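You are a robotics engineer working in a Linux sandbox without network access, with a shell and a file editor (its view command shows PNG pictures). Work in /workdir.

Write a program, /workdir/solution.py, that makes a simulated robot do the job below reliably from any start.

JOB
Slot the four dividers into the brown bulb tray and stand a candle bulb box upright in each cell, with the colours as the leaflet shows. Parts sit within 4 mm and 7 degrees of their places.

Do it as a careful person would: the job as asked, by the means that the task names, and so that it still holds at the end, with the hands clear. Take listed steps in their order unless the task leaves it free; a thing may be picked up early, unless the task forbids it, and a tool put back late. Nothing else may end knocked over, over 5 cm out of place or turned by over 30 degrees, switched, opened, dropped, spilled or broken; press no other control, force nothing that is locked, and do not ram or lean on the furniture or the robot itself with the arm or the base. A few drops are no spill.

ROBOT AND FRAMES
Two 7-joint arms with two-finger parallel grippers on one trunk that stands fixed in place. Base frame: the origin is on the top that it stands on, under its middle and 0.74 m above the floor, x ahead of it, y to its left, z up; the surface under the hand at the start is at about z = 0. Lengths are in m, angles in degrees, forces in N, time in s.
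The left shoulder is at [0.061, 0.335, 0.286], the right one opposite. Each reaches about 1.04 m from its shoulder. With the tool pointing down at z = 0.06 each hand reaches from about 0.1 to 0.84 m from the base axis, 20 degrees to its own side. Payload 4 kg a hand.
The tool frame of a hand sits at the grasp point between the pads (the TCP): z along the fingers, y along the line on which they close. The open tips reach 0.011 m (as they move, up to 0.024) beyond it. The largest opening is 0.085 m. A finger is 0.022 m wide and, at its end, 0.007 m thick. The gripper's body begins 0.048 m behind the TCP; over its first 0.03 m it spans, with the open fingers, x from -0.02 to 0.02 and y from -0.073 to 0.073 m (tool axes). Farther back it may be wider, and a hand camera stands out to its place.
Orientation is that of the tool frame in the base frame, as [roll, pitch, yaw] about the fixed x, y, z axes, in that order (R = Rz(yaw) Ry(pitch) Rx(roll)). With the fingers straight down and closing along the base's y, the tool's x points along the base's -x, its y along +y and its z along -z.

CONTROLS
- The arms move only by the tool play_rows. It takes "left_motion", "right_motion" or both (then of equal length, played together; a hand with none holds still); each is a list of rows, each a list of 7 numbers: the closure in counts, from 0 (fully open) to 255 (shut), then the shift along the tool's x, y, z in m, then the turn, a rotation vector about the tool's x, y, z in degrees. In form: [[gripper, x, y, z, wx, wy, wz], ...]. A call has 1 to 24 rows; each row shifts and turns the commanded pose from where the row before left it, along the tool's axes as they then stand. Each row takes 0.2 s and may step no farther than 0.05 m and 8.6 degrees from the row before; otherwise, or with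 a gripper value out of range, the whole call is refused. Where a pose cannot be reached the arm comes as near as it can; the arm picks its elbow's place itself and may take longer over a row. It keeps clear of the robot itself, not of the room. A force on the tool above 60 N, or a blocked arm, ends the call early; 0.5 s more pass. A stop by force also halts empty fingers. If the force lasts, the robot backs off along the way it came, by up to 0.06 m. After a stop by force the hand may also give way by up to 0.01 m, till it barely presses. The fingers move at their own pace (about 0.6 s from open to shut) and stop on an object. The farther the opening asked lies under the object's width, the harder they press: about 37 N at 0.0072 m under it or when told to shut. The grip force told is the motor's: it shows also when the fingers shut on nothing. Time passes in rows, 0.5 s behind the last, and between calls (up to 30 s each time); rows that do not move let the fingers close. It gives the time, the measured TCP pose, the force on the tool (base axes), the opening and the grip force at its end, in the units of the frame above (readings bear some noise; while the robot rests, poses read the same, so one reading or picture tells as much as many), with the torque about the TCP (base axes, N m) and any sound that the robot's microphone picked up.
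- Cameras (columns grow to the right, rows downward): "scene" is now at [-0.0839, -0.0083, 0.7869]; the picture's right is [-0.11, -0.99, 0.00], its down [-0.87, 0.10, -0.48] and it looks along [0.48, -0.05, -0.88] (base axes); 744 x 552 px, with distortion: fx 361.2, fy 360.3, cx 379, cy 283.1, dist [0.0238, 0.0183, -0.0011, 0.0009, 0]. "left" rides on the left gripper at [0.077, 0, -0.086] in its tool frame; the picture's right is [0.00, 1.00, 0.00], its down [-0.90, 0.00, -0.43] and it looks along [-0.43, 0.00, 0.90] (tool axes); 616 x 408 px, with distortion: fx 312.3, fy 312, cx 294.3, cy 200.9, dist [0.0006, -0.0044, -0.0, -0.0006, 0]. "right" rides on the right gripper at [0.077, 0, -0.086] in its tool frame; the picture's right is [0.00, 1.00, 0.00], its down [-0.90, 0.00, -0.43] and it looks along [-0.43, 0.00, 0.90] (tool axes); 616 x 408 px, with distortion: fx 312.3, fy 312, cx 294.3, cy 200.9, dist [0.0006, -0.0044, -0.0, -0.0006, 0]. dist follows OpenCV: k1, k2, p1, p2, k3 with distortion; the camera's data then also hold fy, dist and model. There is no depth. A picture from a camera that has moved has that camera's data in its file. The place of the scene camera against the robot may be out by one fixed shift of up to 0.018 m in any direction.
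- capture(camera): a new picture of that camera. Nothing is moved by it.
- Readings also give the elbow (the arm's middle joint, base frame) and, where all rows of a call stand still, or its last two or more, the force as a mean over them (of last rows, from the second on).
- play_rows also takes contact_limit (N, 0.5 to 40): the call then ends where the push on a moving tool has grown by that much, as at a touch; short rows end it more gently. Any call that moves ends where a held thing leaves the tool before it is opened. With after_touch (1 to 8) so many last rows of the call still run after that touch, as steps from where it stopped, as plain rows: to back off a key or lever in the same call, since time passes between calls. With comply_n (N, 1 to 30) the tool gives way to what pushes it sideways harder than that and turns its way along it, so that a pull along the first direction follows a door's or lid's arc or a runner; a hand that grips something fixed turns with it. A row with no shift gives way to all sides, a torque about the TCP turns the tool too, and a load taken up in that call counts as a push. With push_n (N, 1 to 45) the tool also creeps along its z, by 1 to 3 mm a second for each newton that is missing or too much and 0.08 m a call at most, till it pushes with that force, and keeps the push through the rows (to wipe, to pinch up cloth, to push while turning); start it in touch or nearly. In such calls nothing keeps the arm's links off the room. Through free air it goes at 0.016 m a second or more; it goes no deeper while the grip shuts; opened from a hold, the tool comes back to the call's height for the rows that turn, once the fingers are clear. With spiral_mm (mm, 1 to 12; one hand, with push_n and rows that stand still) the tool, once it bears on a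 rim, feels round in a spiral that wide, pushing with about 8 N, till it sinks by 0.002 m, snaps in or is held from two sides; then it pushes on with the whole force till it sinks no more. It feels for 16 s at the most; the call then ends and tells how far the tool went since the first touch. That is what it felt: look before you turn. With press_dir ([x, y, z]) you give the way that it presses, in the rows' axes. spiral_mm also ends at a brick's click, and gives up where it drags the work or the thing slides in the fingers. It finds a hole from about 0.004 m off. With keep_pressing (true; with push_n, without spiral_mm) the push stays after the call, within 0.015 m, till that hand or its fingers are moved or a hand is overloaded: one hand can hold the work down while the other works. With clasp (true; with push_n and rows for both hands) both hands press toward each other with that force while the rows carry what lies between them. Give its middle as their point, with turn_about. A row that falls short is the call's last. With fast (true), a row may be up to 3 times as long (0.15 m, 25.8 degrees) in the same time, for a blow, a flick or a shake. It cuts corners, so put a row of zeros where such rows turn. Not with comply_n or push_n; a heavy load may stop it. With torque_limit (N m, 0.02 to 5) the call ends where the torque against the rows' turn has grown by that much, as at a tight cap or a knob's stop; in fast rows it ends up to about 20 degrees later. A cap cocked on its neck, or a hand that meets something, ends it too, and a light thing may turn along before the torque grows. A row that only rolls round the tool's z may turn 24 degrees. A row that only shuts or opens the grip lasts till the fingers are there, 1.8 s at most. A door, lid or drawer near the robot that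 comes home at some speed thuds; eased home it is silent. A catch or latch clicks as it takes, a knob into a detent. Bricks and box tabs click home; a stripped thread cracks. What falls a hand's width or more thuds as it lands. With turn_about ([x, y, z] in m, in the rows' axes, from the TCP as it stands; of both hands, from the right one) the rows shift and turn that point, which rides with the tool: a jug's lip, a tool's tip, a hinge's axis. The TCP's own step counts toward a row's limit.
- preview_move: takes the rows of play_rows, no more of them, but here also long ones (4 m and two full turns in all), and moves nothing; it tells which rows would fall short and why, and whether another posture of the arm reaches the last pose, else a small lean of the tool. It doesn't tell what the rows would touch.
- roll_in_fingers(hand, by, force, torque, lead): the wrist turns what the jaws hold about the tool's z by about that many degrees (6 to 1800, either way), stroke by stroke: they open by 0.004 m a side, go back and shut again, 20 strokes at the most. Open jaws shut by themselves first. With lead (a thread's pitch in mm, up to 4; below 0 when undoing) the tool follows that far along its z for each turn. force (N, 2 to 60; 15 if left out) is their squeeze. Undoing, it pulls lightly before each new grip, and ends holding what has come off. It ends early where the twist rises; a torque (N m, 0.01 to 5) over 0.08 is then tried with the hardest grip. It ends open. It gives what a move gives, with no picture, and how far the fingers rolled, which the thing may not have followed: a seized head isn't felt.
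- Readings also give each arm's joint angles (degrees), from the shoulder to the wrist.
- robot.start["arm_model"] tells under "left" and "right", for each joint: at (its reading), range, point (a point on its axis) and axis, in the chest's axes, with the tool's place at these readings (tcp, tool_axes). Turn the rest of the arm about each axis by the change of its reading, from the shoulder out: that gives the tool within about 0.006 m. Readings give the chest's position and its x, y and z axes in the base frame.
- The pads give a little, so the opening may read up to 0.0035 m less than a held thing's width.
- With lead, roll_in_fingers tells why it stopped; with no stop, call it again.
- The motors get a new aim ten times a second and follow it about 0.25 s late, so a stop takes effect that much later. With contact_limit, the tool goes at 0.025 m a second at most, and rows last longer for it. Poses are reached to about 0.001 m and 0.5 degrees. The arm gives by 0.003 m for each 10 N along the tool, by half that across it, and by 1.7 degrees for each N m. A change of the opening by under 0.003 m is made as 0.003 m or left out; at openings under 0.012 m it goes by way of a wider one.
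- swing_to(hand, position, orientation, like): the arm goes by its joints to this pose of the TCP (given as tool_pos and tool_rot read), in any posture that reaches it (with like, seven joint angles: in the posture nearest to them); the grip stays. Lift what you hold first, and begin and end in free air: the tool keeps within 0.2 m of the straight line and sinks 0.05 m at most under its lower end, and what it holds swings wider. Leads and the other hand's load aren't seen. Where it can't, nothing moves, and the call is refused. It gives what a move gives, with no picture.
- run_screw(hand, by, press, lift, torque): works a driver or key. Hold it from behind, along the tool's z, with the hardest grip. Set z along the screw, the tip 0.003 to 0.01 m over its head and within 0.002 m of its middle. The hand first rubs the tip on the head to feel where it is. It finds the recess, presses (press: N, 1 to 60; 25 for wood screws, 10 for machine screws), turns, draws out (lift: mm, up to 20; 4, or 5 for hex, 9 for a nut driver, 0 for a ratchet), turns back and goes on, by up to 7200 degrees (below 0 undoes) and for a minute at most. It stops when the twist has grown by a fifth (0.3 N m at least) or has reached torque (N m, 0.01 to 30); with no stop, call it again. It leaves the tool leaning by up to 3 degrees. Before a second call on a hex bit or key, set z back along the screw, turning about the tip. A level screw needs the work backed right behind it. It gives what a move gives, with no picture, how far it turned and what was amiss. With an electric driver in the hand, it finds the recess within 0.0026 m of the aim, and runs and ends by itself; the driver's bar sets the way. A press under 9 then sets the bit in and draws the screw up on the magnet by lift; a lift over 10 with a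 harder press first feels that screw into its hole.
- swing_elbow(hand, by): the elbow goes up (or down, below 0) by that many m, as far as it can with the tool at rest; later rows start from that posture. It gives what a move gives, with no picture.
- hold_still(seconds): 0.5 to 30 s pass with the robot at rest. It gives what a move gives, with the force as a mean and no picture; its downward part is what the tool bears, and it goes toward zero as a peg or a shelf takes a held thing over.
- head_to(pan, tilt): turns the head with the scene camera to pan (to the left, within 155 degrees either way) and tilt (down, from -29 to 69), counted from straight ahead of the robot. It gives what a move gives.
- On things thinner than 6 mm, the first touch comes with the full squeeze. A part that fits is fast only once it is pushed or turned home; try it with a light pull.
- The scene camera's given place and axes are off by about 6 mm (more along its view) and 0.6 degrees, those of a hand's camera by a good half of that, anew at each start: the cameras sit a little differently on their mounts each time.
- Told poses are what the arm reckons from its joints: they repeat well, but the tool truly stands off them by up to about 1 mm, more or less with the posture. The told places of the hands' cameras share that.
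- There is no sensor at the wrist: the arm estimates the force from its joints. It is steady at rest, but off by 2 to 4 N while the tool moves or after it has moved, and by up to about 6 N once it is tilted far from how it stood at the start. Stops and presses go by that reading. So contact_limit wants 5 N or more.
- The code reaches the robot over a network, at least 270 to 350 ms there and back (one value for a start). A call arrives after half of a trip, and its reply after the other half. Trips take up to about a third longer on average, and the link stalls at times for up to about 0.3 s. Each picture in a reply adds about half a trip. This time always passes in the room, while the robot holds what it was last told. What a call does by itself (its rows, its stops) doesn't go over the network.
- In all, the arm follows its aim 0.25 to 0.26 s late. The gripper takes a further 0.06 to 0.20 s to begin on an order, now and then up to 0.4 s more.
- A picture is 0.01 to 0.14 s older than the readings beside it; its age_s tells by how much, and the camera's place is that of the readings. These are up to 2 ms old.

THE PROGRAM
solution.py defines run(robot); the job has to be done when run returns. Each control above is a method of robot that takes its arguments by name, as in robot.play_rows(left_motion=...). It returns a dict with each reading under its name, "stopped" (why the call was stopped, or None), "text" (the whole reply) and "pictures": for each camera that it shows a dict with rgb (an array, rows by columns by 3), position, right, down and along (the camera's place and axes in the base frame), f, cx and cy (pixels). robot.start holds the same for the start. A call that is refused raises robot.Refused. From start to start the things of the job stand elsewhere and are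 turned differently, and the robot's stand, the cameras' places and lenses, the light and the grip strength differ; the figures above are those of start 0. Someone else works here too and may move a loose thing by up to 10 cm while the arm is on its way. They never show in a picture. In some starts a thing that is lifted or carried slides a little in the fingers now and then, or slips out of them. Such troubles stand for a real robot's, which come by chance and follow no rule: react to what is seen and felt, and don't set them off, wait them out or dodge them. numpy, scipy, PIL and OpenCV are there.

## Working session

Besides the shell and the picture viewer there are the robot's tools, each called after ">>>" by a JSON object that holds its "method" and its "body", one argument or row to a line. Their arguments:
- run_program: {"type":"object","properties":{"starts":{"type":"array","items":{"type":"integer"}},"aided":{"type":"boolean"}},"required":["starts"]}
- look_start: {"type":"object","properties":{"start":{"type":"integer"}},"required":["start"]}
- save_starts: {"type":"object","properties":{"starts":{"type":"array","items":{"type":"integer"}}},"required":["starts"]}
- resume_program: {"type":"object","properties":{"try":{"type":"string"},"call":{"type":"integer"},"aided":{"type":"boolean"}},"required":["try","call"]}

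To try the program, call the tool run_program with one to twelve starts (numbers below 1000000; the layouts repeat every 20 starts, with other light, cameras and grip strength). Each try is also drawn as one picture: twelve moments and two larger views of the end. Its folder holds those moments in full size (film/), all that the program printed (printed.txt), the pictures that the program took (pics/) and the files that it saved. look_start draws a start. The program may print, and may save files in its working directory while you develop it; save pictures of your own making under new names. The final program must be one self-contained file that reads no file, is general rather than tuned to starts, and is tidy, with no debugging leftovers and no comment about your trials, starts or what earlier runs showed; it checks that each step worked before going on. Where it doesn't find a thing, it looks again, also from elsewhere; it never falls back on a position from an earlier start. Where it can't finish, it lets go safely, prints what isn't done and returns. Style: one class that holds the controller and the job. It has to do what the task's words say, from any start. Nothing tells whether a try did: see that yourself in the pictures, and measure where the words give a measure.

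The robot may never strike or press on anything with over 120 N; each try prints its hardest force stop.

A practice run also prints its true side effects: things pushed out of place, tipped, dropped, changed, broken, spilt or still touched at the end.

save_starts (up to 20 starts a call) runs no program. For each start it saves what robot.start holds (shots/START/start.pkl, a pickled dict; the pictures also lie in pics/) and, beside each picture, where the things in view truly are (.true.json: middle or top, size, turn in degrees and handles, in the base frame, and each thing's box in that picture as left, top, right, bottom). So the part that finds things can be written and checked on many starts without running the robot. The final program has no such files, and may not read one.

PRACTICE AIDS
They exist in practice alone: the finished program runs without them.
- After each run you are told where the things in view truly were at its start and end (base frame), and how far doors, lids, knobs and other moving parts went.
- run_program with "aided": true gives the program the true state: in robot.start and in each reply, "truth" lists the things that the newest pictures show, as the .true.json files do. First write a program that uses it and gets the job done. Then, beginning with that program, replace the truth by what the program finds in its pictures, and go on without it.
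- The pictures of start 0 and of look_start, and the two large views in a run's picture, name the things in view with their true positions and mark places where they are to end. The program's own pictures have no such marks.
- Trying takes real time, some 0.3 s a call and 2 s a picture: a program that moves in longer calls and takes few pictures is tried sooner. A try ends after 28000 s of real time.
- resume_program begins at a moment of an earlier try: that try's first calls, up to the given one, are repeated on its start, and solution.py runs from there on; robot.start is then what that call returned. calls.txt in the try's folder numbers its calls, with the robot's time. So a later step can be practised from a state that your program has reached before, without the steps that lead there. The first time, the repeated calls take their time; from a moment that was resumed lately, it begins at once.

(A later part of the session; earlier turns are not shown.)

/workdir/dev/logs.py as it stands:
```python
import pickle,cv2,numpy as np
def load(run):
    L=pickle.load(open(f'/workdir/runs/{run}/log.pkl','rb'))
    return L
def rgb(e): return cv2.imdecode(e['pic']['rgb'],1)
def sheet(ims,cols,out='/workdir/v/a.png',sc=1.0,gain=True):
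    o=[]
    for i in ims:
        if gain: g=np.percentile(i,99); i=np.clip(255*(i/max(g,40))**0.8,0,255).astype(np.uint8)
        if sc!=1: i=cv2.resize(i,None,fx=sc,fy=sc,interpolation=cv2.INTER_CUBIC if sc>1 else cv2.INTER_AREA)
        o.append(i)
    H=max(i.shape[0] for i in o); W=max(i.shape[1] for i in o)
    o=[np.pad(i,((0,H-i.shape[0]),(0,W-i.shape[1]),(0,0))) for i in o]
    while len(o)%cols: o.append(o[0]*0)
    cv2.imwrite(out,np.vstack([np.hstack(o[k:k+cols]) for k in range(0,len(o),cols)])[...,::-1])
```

```bash
cd /workdir && cat dev/ba.py dev/cam.py dev/truth.py dev/c1.py dev/s1.py; cat runs/009_start19/printed.txt; ls runs/009_start19 runs/009_start19/film; cat shots/0/pics/*scene.true.json | head -80
```

```text
import sys; sys.path.insert(0,'dev')
from cam import *; from kin import *
from scipy.optimize import least_squares
from scipy.sparse import lil_matrix
import scipy.sparse as sp, scipy.sparse.linalg as spl
L=[x for x in pickle.load(open('runs/003_start0/log.pkl','rb')) if x[0]=='v']
V=[]
for tag,h,r,l in L:
    c=Cam(r['pictures'][h]); c.h=h; c.tp=np.array(l[h+'_tool_pos']); c.tR=Rot.from_euler('xyz',l[h+'_tool_rot'],degrees=True).as_matrix(); c.q=l[h+'_joint angles']; V.append(c)
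# patches on known planes, matched after rectification
res=0.00025
def patch(c,X,a,b,n):
    return cv2.cvtColor(c.warp(X-a*n*res-b*n*res,a,b,(2*n+0.5)*res,(2*n+0.5)*res,res),cv2.COLOR_RGB2GRAY).astype(np.float32)
sift=cv2.SIFT_create(contrastThreshold=0.015)
m=np.ones((408,616),np.uint8)*255
cv2.fillPoly(m,[np.array([(0,408),(0,310),(120,300),(150,240),(200,240),(200,380),(385,380),(385,240),(435,240),(470,300),(616,310),(616,408)])],0)
for c in V:
    g=cv2.cvtColor(c.rgb,cv2.COLOR_RGB2GRAY); g=np.clip(g*1.6,0,255).astype(np.uint8)
    k,d=cv2.SIFT_create(0,3,0.015,10,1.6,True).detectAndCompute(g,m); c.uv=np.array([x.pt for x in k]); c.des=d; c.rays=c.ray(c.uv); c.rays/=np.linalg.norm(c.rays,axis=1)[:,None]
par={}
def find(a):
    while par.setdefault(a,a)!=a: a=par[a]
    return a
for i in range(len(V)):
    for j in range(i):
        a,b=V[i],V[j]
        for m1,m2 in cv2.BFMatcher().knnMatch(a.des,b.des,k=2):
            if m1.distance<0.65*m2.distance:
                r1,r2=a.rays[m1.queryIdx],b.rays[m1.trainIdx]; n=np.cross(r1,r2)
                if abs(n@(a.p-b.p))/np.linalg.norm(n)<0.005: par[find((i,m1.queryIdx))]=find((j,m1.trainIdx))
T={}
for k in list(par): T.setdefault(find(k),[]).append(k)
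obs=[];X=[]
for t in T.values():
    if len(t)<3 or len({i for i,_ in t})<len(t): continue
    A=sum(np.eye(3)-np.outer(V[i].rays[k],V[i].rays[k]) for i,k in t); bb=sum((np.eye(3)-np.outer(V[i].rays[k],V[i].rays[k]))@V[i].p for i,k in t)
    if np.linalg.eigvalsh(A)[0]<0.03: continue
    x=np.linalg.solve(A,bb)
    if max(np.linalg.norm(V[i].proj(x)-V[i].uv[k]) for i,k in t)>12: continue
    for i,k in t:
        r=V[i].rays[k]@V[i].R; obs.append((i,len(X),r[0]/r[2],r[1]/r[2]))
    X.append(x)
obs=np.array(obs);X=np.array(X);ci=obs[:,0].astype(int);pi=obs[:,1].astype(int);print(len(X),len(obs),np.bincount(ci))
def solve(poses,npar,prior):
    x=np.zeros(npar);XX=X.copy()
    def r(x,XX):
        P,R=poses(x); c=np.einsum('ni,nij->nj',XX[pi]-P[ci],R[ci]); return ((c[:,:2]/c[:,2:]-obs[:,2:])*312).ravel()
    for it in range(14):
        r0=r(x,XX); e=np.repeat(np.linalg.norm(r0.reshape(-1,2),axis=1),2); w=1/np.sqrt(1+(e/max(0.4,5*0.6**it))**2)
        Jx=np.array([(r(x+1e-6*d,XX)-r0)/1e-6 for d in np.eye(npar)]).T
        Jp=np.array([(r(x,XX+1e-6*d)-r0)/1e-6 for d in np.eye(3)]).T
        Jp=sp.csr_matrix((Jp.ravel(),(np.repeat(np.arange(len(r0)),3),(np.repeat(pi,2)[:,None]*3+np.arange(3)).ravel())))
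        J=sp.diags(w)@sp.hstack([sp.csr_matrix(Jx),Jp]); pr=np.r_[prior**-2.0*0.1,np.ones(XX.size)*1e-3]
        d=spl.spsolve((J.T@J+sp.diags(pr)).tocsc(),-J.T@(w*r0)-pr*np.r_[x,np.zeros(XX.size)]); x=x+d[:npar]; XX=XX+d[npar:].reshape(-1,3)
    print('median err',np.median(e)); return x,XX
hi=np.array([c.h=='right' for c in V]).astype(int)
CP=np.array([c.p for c in V]);CR=np.array([c.R for c in V]);TP=np.array([c.tp for c in V]);TR=np.array([c.tR for c in V])
Rn=Rot.from_euler('xyz',[-25.5,0,90],degrees=True).as_matrix(); P2=TP+TR@np.array([0.077,0,-0.086]); R2=TR@Rn
out={}
for name,P,R in (('cam',CP,CR),('tool',P2,R2)):
    def poses(x):
        o=x[:12].reshape(2,6)[hi]; e=x[12:].reshape(-1,6) if len(x)>12 else np.zeros((len(V),6))
        return P+np.einsum('nij,nj->ni',R,o[:,:3])+e[:,:3], Rot.from_rotvec(e[:,3:]).as_matrix()@R@Rot.from_rotvec(o[:,3:]).as_matrix()
    x,_=solve(poses,12,np.ones(12)*0.01); print(name,(x.reshape(2,6)*[1e3,1e3,1e3,57.3,57.3,57.3]).round(2))
    x,XX=solve(poses,12+6*len(V),np.r_[np.ones(12)*0.01,np.tile([5e-4]*3+[1.5e-3]*3,len(V))]); y=(x.reshape(-1,6)*[1e3,1e3,1e3,57.3,57.3,57.3]); print(y[:2].round(2), y[2:].std(0).round(2))
    out[name]=y[2:]; out[name+'p']=poses(x)
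np.set_printoptions(suppress=True,linewidth=200)
print(np.c_[out['cam'],out['tool'],(CP-P2)*1e3].round(2))
pickle.dump(out,open('v/ba.pkl','wb'))
import numpy as np, cv2, json, pickle
from scipy.spatial.transform import Rotation as Rot
class Cam:
    def __init__(s,p):
        s.p=np.array(p['position'],float); R=np.array([p['right'],p['down'],p['along']],float).T
        u,_,vt=np.linalg.svd(R); s.R=u@vt
        s.K=np.array([[p['f'],0,p['cx']],[0,p.get('fy',p['f']),p['cy']],[0,0,1.]]); s.d=np.array(p.get('dist',[0]*5),float); s.rgb=p.get('rgb')
    def proj(s,X):
        X=np.asarray(X,float); c=(X.reshape(-1,3)-s.p)@s.R
        return cv2.projectPoints(c,np.zeros(3),np.zeros(3),s.K,s.d)[0].reshape(X.shape[:-1]+(2,))
    def ray(s,uv):
        n=cv2.undistortPoints(np.array(uv,float).reshape(-1,1,2),s.K,s.d).reshape(-1,2)
        return np.c_[n,np.ones(len(n))]@s.R.T
    def onz(s,uv,z):
        r=s.ray(uv); return s.p+r*((z-s.p[2])/r[:,2:3])
    def warp(s,o,a,b,w,h,res,interp=cv2.INTER_CUBIC):
        u,v=np.meshgrid(np.arange(0,w,res),np.arange(0,h,res))
        X=np.array(o)+u[...,None]*np.array(a)+v[...,None]*np.array(b)
        m=s.proj(X).astype(np.float32); return cv2.remap(s.rgb,m[...,0],m[...,1],interp)
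def load(f):
    p=json.load(open(f.replace('.png','.json'))); p['rgb']=cv2.imread(f)[...,::-1].copy(); return Cam(p)
import json, pickle, numpy as np
def truth(i):
    T={}
    for c in ['scene','left','right']:
        for t in json.load(open(f'/workdir/shots/{i}/pics/000_{c}.true.json'))['things']: T[(t['name'],tuple(t['centre']))]=t
    return list(T.values())
def start(i): return pickle.load(open(f'/workdir/shots/{i}/start.pkl','rb'))
exec(open('dev/off.py').read())
import logs, itertools
pts={k:[] for k in ('blue','green','orange','brown','divider','table')}
def add(pic,T):
    v=make_view(pic); im=cv2.GaussianBlur(v.image,(0,0),1.0)
    for t in T:
        k=t['name'].split()[0]
        if k not in pts or t.get('tilt',0)>3 or (k=='blue' and 'box' not in t['name']): continue
        P=upright(*t['centre'],np.radians(t['yaw'])); C=apply(P,np.array(list(itertools.product([-.5,.5],repeat=3)))*t['size'])
        uv=project(v,C)
        if uv.min()<0: continue
        m=np.zeros(im.shape[:2],np.uint8); cv2.fillConvexPoly(m,cv2.convexHull(uv.astype(np.int32)),1); m=cv2.erode(m,np.ones((7,7),np.uint8))
        p=im[m>0]
        if len(p): pts[k].append(p[np.random.choice(len(p),150)])
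for i in range(20): add(start(i)['pictures']['scene'],truth(i))
for r in ['005_start0']+['007_start%d'%i for i in (1,2,3,4)]:
    for e in logs.load(r):
        if e['tag'].split()[0] in('hover','survey','cal','rack'): add(dict(e['pic'],rgb=logs.rgb(e)),e['truth'])
out=np.full((900,900,3),255,np.uint8); col=dict(blue=(0,0,255),green=(0,160,0),orange=(255,120,0),brown=(90,40,0),divider=(200,0,200))
for k in ('orange','blue','green','brown','divider'):
    p=np.concatenate(pts[k]); p=p[p.max(1)>0.2]; l=np.log(p+0.04); a=l[:,0]-l[:,1]; b=l[:,1]-l[:,2]
    out[np.clip(550-b*300,0,899).astype(int),np.clip(450+a*300,0,899).astype(int)]=col[k]
for g in np.arange(-1.5,2,0.5):
    cv2.line(out,(int(450+g*300),0),(int(450+g*300),899),(180,180,180)); cv2.line(out,(0,int(550-g*300)),(899,int(550-g*300)),(180,180,180)); cv2.putText(out,str(g),(int(450+g*300),890),0,0.5,(0,0,0));cv2.putText(out,str(g),(0,int(550-g*300)),0,0.5,(0,0,0))
cv2.imwrite('v/a.png',out[...,::-1])
exec(open('dev/off.py').read())
import logs
def band(v,A,B,half=0.008,res=0.00015):
    A,B=np.array(A),np.array(B); d=unit(B-A); n=np.cross(UP,d)
    u=np.arange(0,np.linalg.norm(B-A),res); w=np.arange(-half,half,res)
    return sample(v.image,project(v,A+u[None,:,None]*d+w[:,None,None]*n),0)
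def period(b,res=0.00015):
    g=b.mean(2); g=g-ndimage.gaussian_filter1d(g,60,axis=1); F=(np.abs(np.fft.rfft(g*np.hanning(g.shape[1]),16384))**2).sum(0); f=np.fft.rfftfreq(16384,res); F[f<70]=0
    return round(1000/f[F.argmax()],2)
L=logs.load('008_start6'); ims=[]
def V(k): return make_view(dict(L[k]['pic'],rgb=logs.rgb(L[k])))
x,y,z=0.34,-0.055,0.071
for k,A,B in [(3,(x-.044,y-.1,z),(x-.044,y+.1,z)),(3,(x+.044,y-.1,z),(x+.044,y+.1,z)),(4,(x-.055,y+.088,z),(x+.055,y+.088,z)),(6,(x-.055,y-.088,z),(x+.055,y-.088,z)),(34,(x,y-.1,z),(x,y+.1,z)),(54,(x-.055,y,z),(x+.055,y,z))]:
    b=band(V(k),A,B); print(k,L[k]['tag'],period(b)); ims.append(b)
for k,c,l in [(21,(0.362,0.216),0.1),(30,(0.328,0.195),0.05),(29,(0.328,0.195),0.05)]:
    d=np.array([np.cos(np.radians(-58)),np.sin(np.radians(-58)),0]); C=np.r_[c,0.068]; b=band(V(k),C-l*d,C+l*d); print(k,period(b)); ims.append(b)
logs.sheet([np.clip(i*200,0,255).astype(np.uint8) for i in ims],1)
long short short short 0 0, 0 1, 0 2, 0 3, NEW {'name': 'green candle bulb box', 'centre': [0.555, -0.364, 0.05], 'size': [0.038, 0.038, 0.1], 'yaw': 93.0, 'tilt': 0, 'foot_top_z': [0.0, 0.1]} 276.2
    SLIDE [-273.6 -135.6  128.3] 0 276.2
1 0, 1 2, 1 1, 1 1, 1 3, END
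runs/009_start19:
calls.txt
film
film.png
log.pkl
pics
printed.txt
solution.py

runs/009_start19/film:
00_0s.png
01_18s.png
02_48s.png
03_78s.png
04_102s.png
05_129s.png
06_165s.png
07_212s.png
08_265s.png
09_331s.png
10_419s.png
11_482s.png
{"time_s": 0.0, "things": [{"name": "long divider", "centre": [0.363, 0.2, 0.039], "size": [0.191, 0.003, 0.058], "yaw": -110.0, "tilt": 0, "foot_top_z": [0.01, 0.068], "box": [228, 259, 308, 288]}, {"name": "short divider", "centre": [0.251, 0.241, 0.039], "size": [0.082, 0.003, 0.058], "yaw": -110.0, "tilt": 0, "foot_top_z": [0.01, 0.068], "box": [228, 311, 270, 329]}, {"name": "short divider", "centre": [0.288, 0.227, 0.039], "size": [0.082, 0.003, 0.058], "yaw": -110.0, "tilt": 0, "foot_top_z": [0.01, 0.068], "box": [235, 294, 277, 312]}, {"name": "short divider", "centre": [0.326, 0.214, 0.039], "size": [0.082, 0.003, 0.058], "yaw": -110.0, "tilt": 0, "foot_top_z": [0.01, 0.068], "box": [243, 279, 283, 297]}, {"name": "green candle bulb box", "centre": [0.438, -0.342, 0.05], "size": [0.038, 0.038, 0.1], "yaw": 166.0, "tilt": 0, "foot_top_z": [0.0, 0.1], "box": [477, 206, 504, 243]}, {"name": "blue candle bulb box", "centre": [0.267, -0.37, 0.05], "size": [0.038, 0.038, 0.1], "yaw": 9.0, "tilt": 0, "foot_top_z": [0.0, 0.1], "box": [504, 264, 541, 303]}, {"name": "blue candle bulb box", "centre": [0.351, -0.308, 0.05], "size": [0.038, 0.038, 0.1], "yaw": 167.0, "tilt": 0, "foot_top_z": [0.0, 0.1], "box": [472, 237, 500, 274]}, {"name": "orange candle bulb box", "centre": [0.173, -0.401, 0.05], "size": [0.038, 0.038, 0.1], "yaw": -64.0, "tilt": 0, "foot_top_z": [0.0, 0.1], "box": [527, 301, 566, 339]}, {"name": "orange candle bulb box", "centre": [0.389, -0.446, 0.05], "size": [0.038, 0.038, 0.1], "yaw": 60.0, "tilt": 0, "foot_top_z":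 [0.0, 0.1], "box": [521, 217, 555, 257]}, {"name": "blue candle bulb box", "centre": [0.382, -0.208, 0.05], "size": [0.038, 0.038, 0.1], "yaw": 157.0, "tilt": 0, "foot_top_z": [0.0, 0.1], "box": [429, 229, 454, 269]}, {"name": "blue candle bulb box", "centre": [0.268, -0.248, 0.05], "size": [0.038, 0.038, 0.1], "yaw": 179.0, "tilt": 0, "foot_top_z": [0.0, 0.1], "box": [454, 271, 483, 307]}, {"name": "green candle bulb box", "centre": [0.192, -0.044, 0.05], "size": [0.038, 0.038, 0.1], "yaw": 156.0, "tilt": 0, "foot_top_z": [0.0, 0.1], "box": [370, 311, 394, 348]}, {"name": "bulb tray leaflet", "centre": [0.552, 0.051, 0.133], "size": [0.42, 0.193, 0.265], "yaw": -91.0, "tilt": 0, "foot_top_z": [0.0, 0.265], "box": [219, 109, 414, 252]}, {"name": "brown bulb tray", "centre": [0.34, -0.005, 0.04], "size": [0.179, 0.092, 0.062], "yaw": -90.0, "tilt": 0, "foot_top_z": [0.009, 0.071], "box": [317, 247, 399, 302]}, {"name": "divider rack", "centre": [0.307, 0.221, 0.013], "size": [0.1, 0.16, 0.026], "yaw": -110.0, "tilt": 0, "foot_top_z": [0.0, 0.026], "box": [227, 268, 295, 340]}]}
```

View /workdir/start0/pics/000_scene.png

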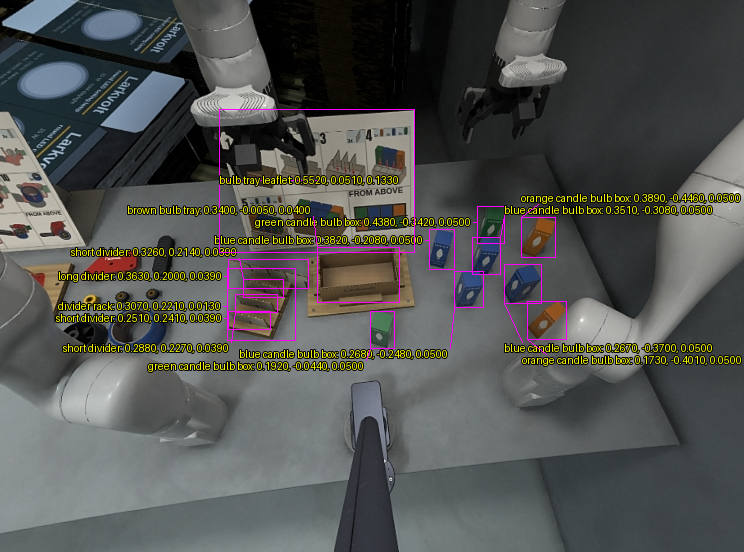

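```bash
cd /workdir && cat > dev/v1.py <<'E'
import sys; sys.path.insert(0,'/workdir/dev')
import logs
L=logs.load(sys.argv[1])
if len(sys.argv)==2:
    print([(i,e['tag']) for i,e in enumerate(L)])
else:
    idx=eval(sys.argv[2]); logs.sheet([logs.rgb(L[i]) for i in idx],int(sys.argv[3]),sc=float(sys.argv[4]) if len(sys.argv)>4 else 1)
E
python3 dev/v1.py 008_start7; python3 dev/v1.py 008_start7 "range(0,12)" 3 0.9
```

```text
[(0, 'left side'), (1, 'scene'), (2, 'cal'), (3, 'cal'), (4, 'cal'), (5, 'cal'), (6, 'cal'), (7, 'cal'), (8, 'survey'), (9, 'survey'), (10, 'survey'), (11, 'survey'), (12, 'survey'), (13, 'cal'), (14, 'cal'), (15, 'cal'), (16, 'cal'), (17, 'cal'), (18, 'rack'), (19, 'hover long'), (20, 'near long'), (21, 'gripped'), (22, 'lifted'), (23, 'carried'), (24, 'above'), (25, 'entered'), (26, 'in'), (27, 'after long'), (28, 'hover short'), (29, 'near short'), (30, 'gripped'), (31, 'lifted'), (32, 'carried'), (33, 'above'), (34, 'entered'), (35, 'in'), (36, 'after short'), (37, 'hover short'), (38, 'near short'), (39, 'gripped'), (40, 'lifted'), (41, 'carried'), (42, 'above'), (43, 'entered'), (44, 'in'), (45, 'after short'), (46, 'hover short'), (47, 'near short'), (48, 'gripped'), (49, 'lifted'), (50, 'carried'), (51, 'above'), (52, 'entered'), (53, 'in'), (54, 'after short'), (55, 'dividers'), (56, 'dividers'), (57, 'hover orange'), (58, 'near orange'), (59, 'gripped'), (60, 'lifted'), (61, 'carried'), (62, 'above'), (63, 'entered'), (64, 'in'), (65, 'after orange'), (66, 'hover blue'), (67, 'near blue'), (68, 'gripped'), (69, 'lifted'), (70, 'carried'), (71, 'above'), (72, 'entered'), (73, 'in'), (74, 'after blue'), (75, 'hover blue'), (76, 'near blue'), (77, 'gripped'), (78, 'lifted'), (79, 'carried'), (80, 'above'), (81, 'entered'), (82, 'in'), (83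, 'after blue'), (84, 'hover green'), (85, 'near green'), (86, 'gripped'), (87, 'lifted'), (88, 'carried'), (89, 'above'), (90, 'entered'), (91, 'in'), (92, 'after green'), (93, 'hover green'), (94, 'near green'), (95, 'gripped'), (96, 'lifted'), (97, 'carried'), (98, 'above'), (99, 'after green'), (100, 'staged'), (101, 'hover green'), (102, 'near green'), (103, 'gripped'), (104, 'lifted'), (105, 'carried'), (106, 'above'), (107, 'entered'), (108, 'in'), (109, 'after green'), (110, 'hover blue'), (111, 'near blue'), (112, 'gripped'), (113, 'lifted'), (114, 'carried'), (115, 'above'), (116, 'entered'), (117, 'in'), (118, 'after blue'), (119, 'hover blue'), (120, 'near blue'), (121, 'gripped'), (122, 'lifted'), (123, 'carried'), (124, 'above'), (125, 'after blue'), (126, 'staged'), (127, 'hover blue'), (128, 'near blue'), (129, 'gripped'), (130, 'lifted'), (131, 'carried'), (132, 'trouble'), (133, 'trouble')]
```

View /workdir/v/a.png

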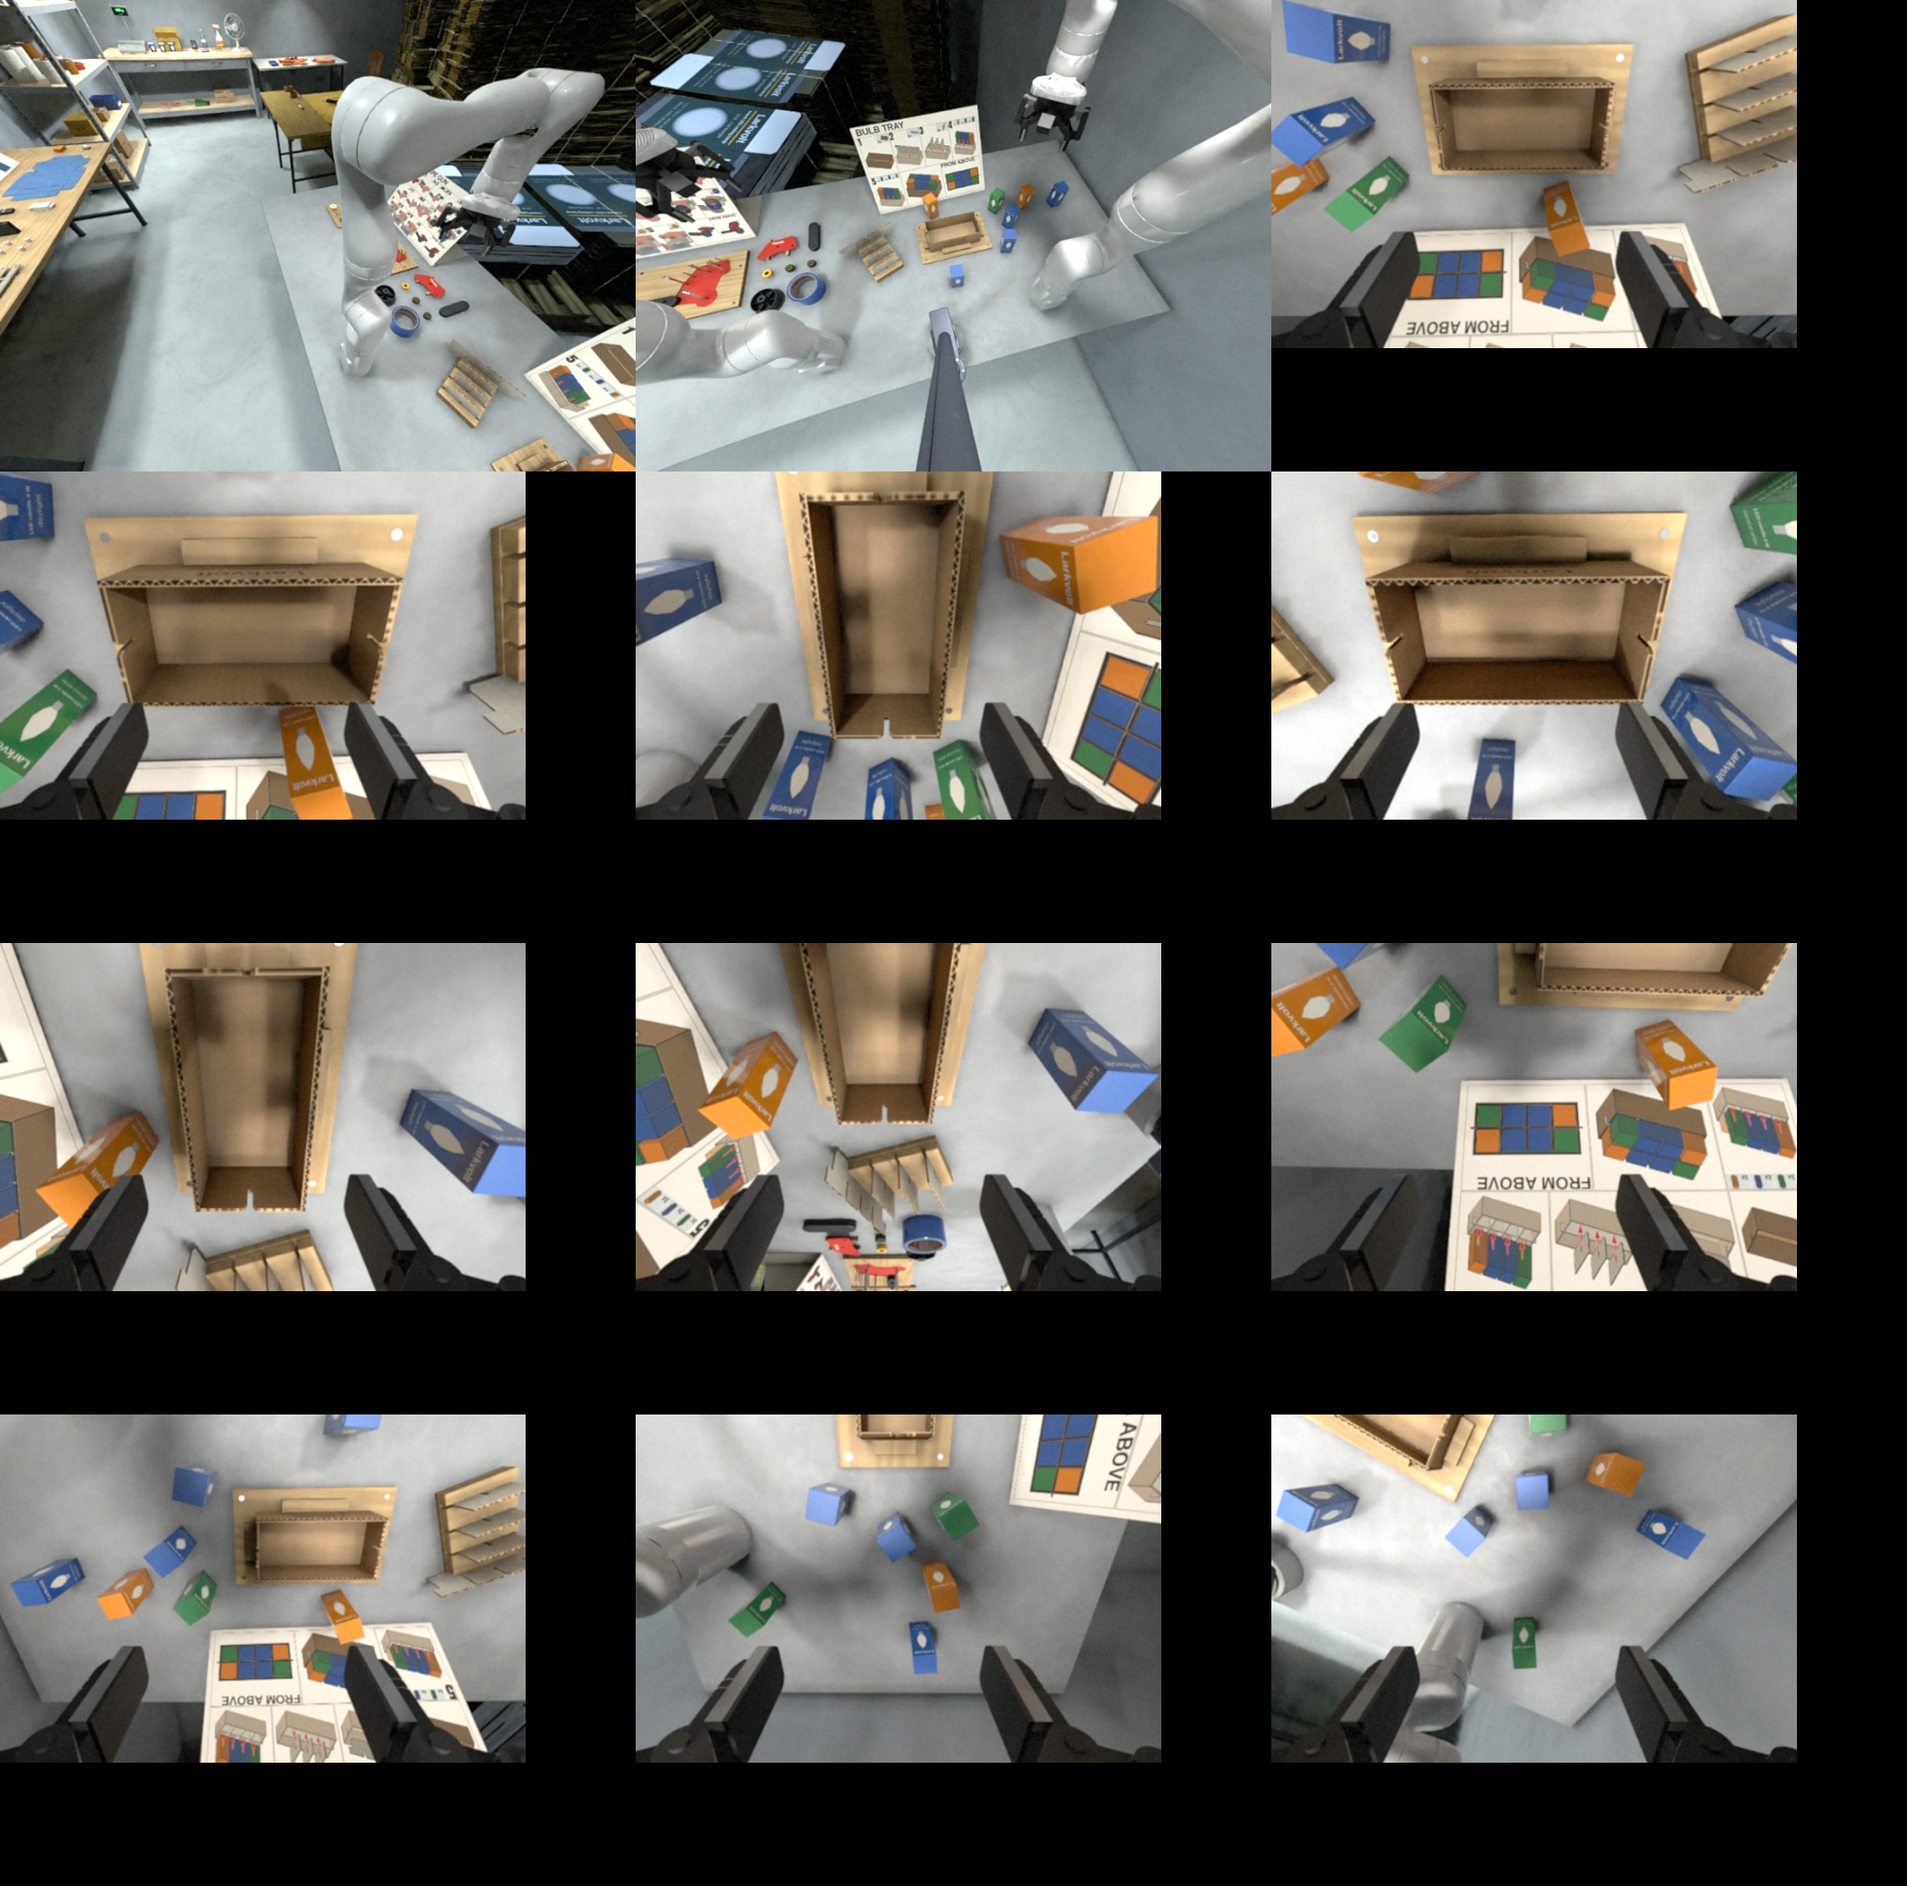

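```bash
cd /workdir && python3 dev/v1.py 008_start7 "[18,19,20,21,23,24,27,28,29,30,32,33,36,55,56]" 3 0.9
```

```text
(no output)
```

View /workdir/v/a.png

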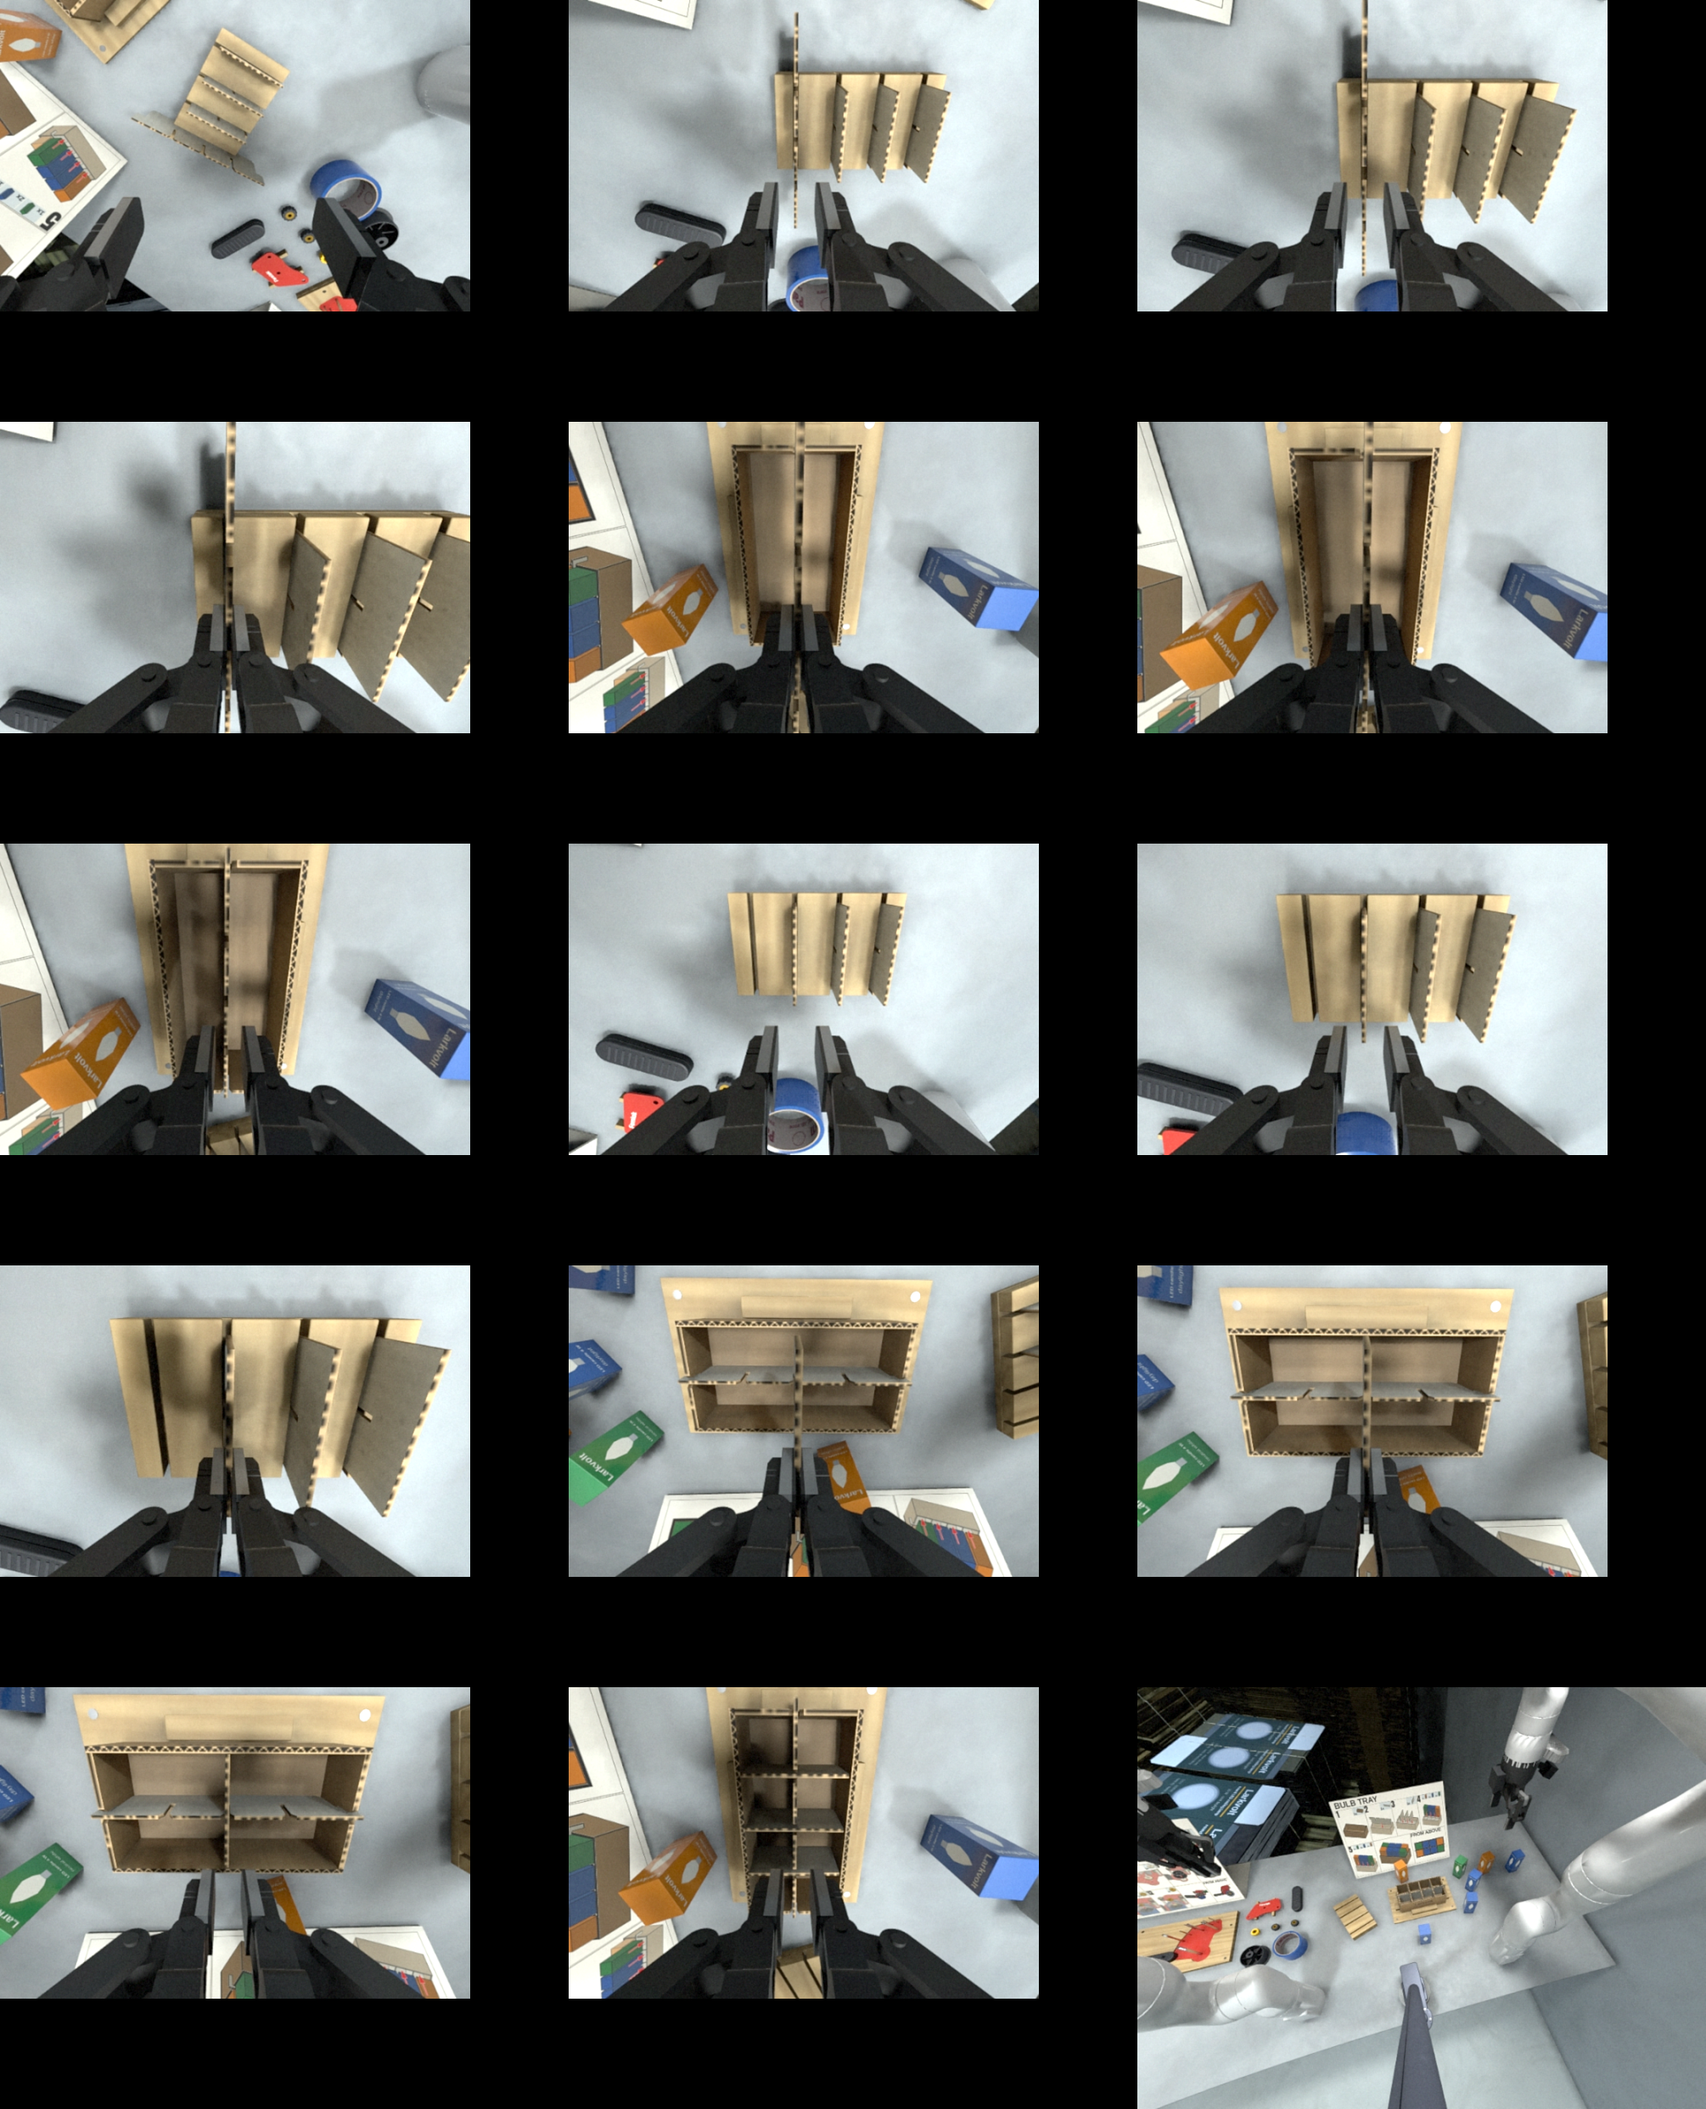

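```bash
cd /workdir && python3 dev/v1.py 008_start7 "[57,58,59,61,62,65,93,94,95,105,106,109]" 3 0.8
```

```text
(no output)
```

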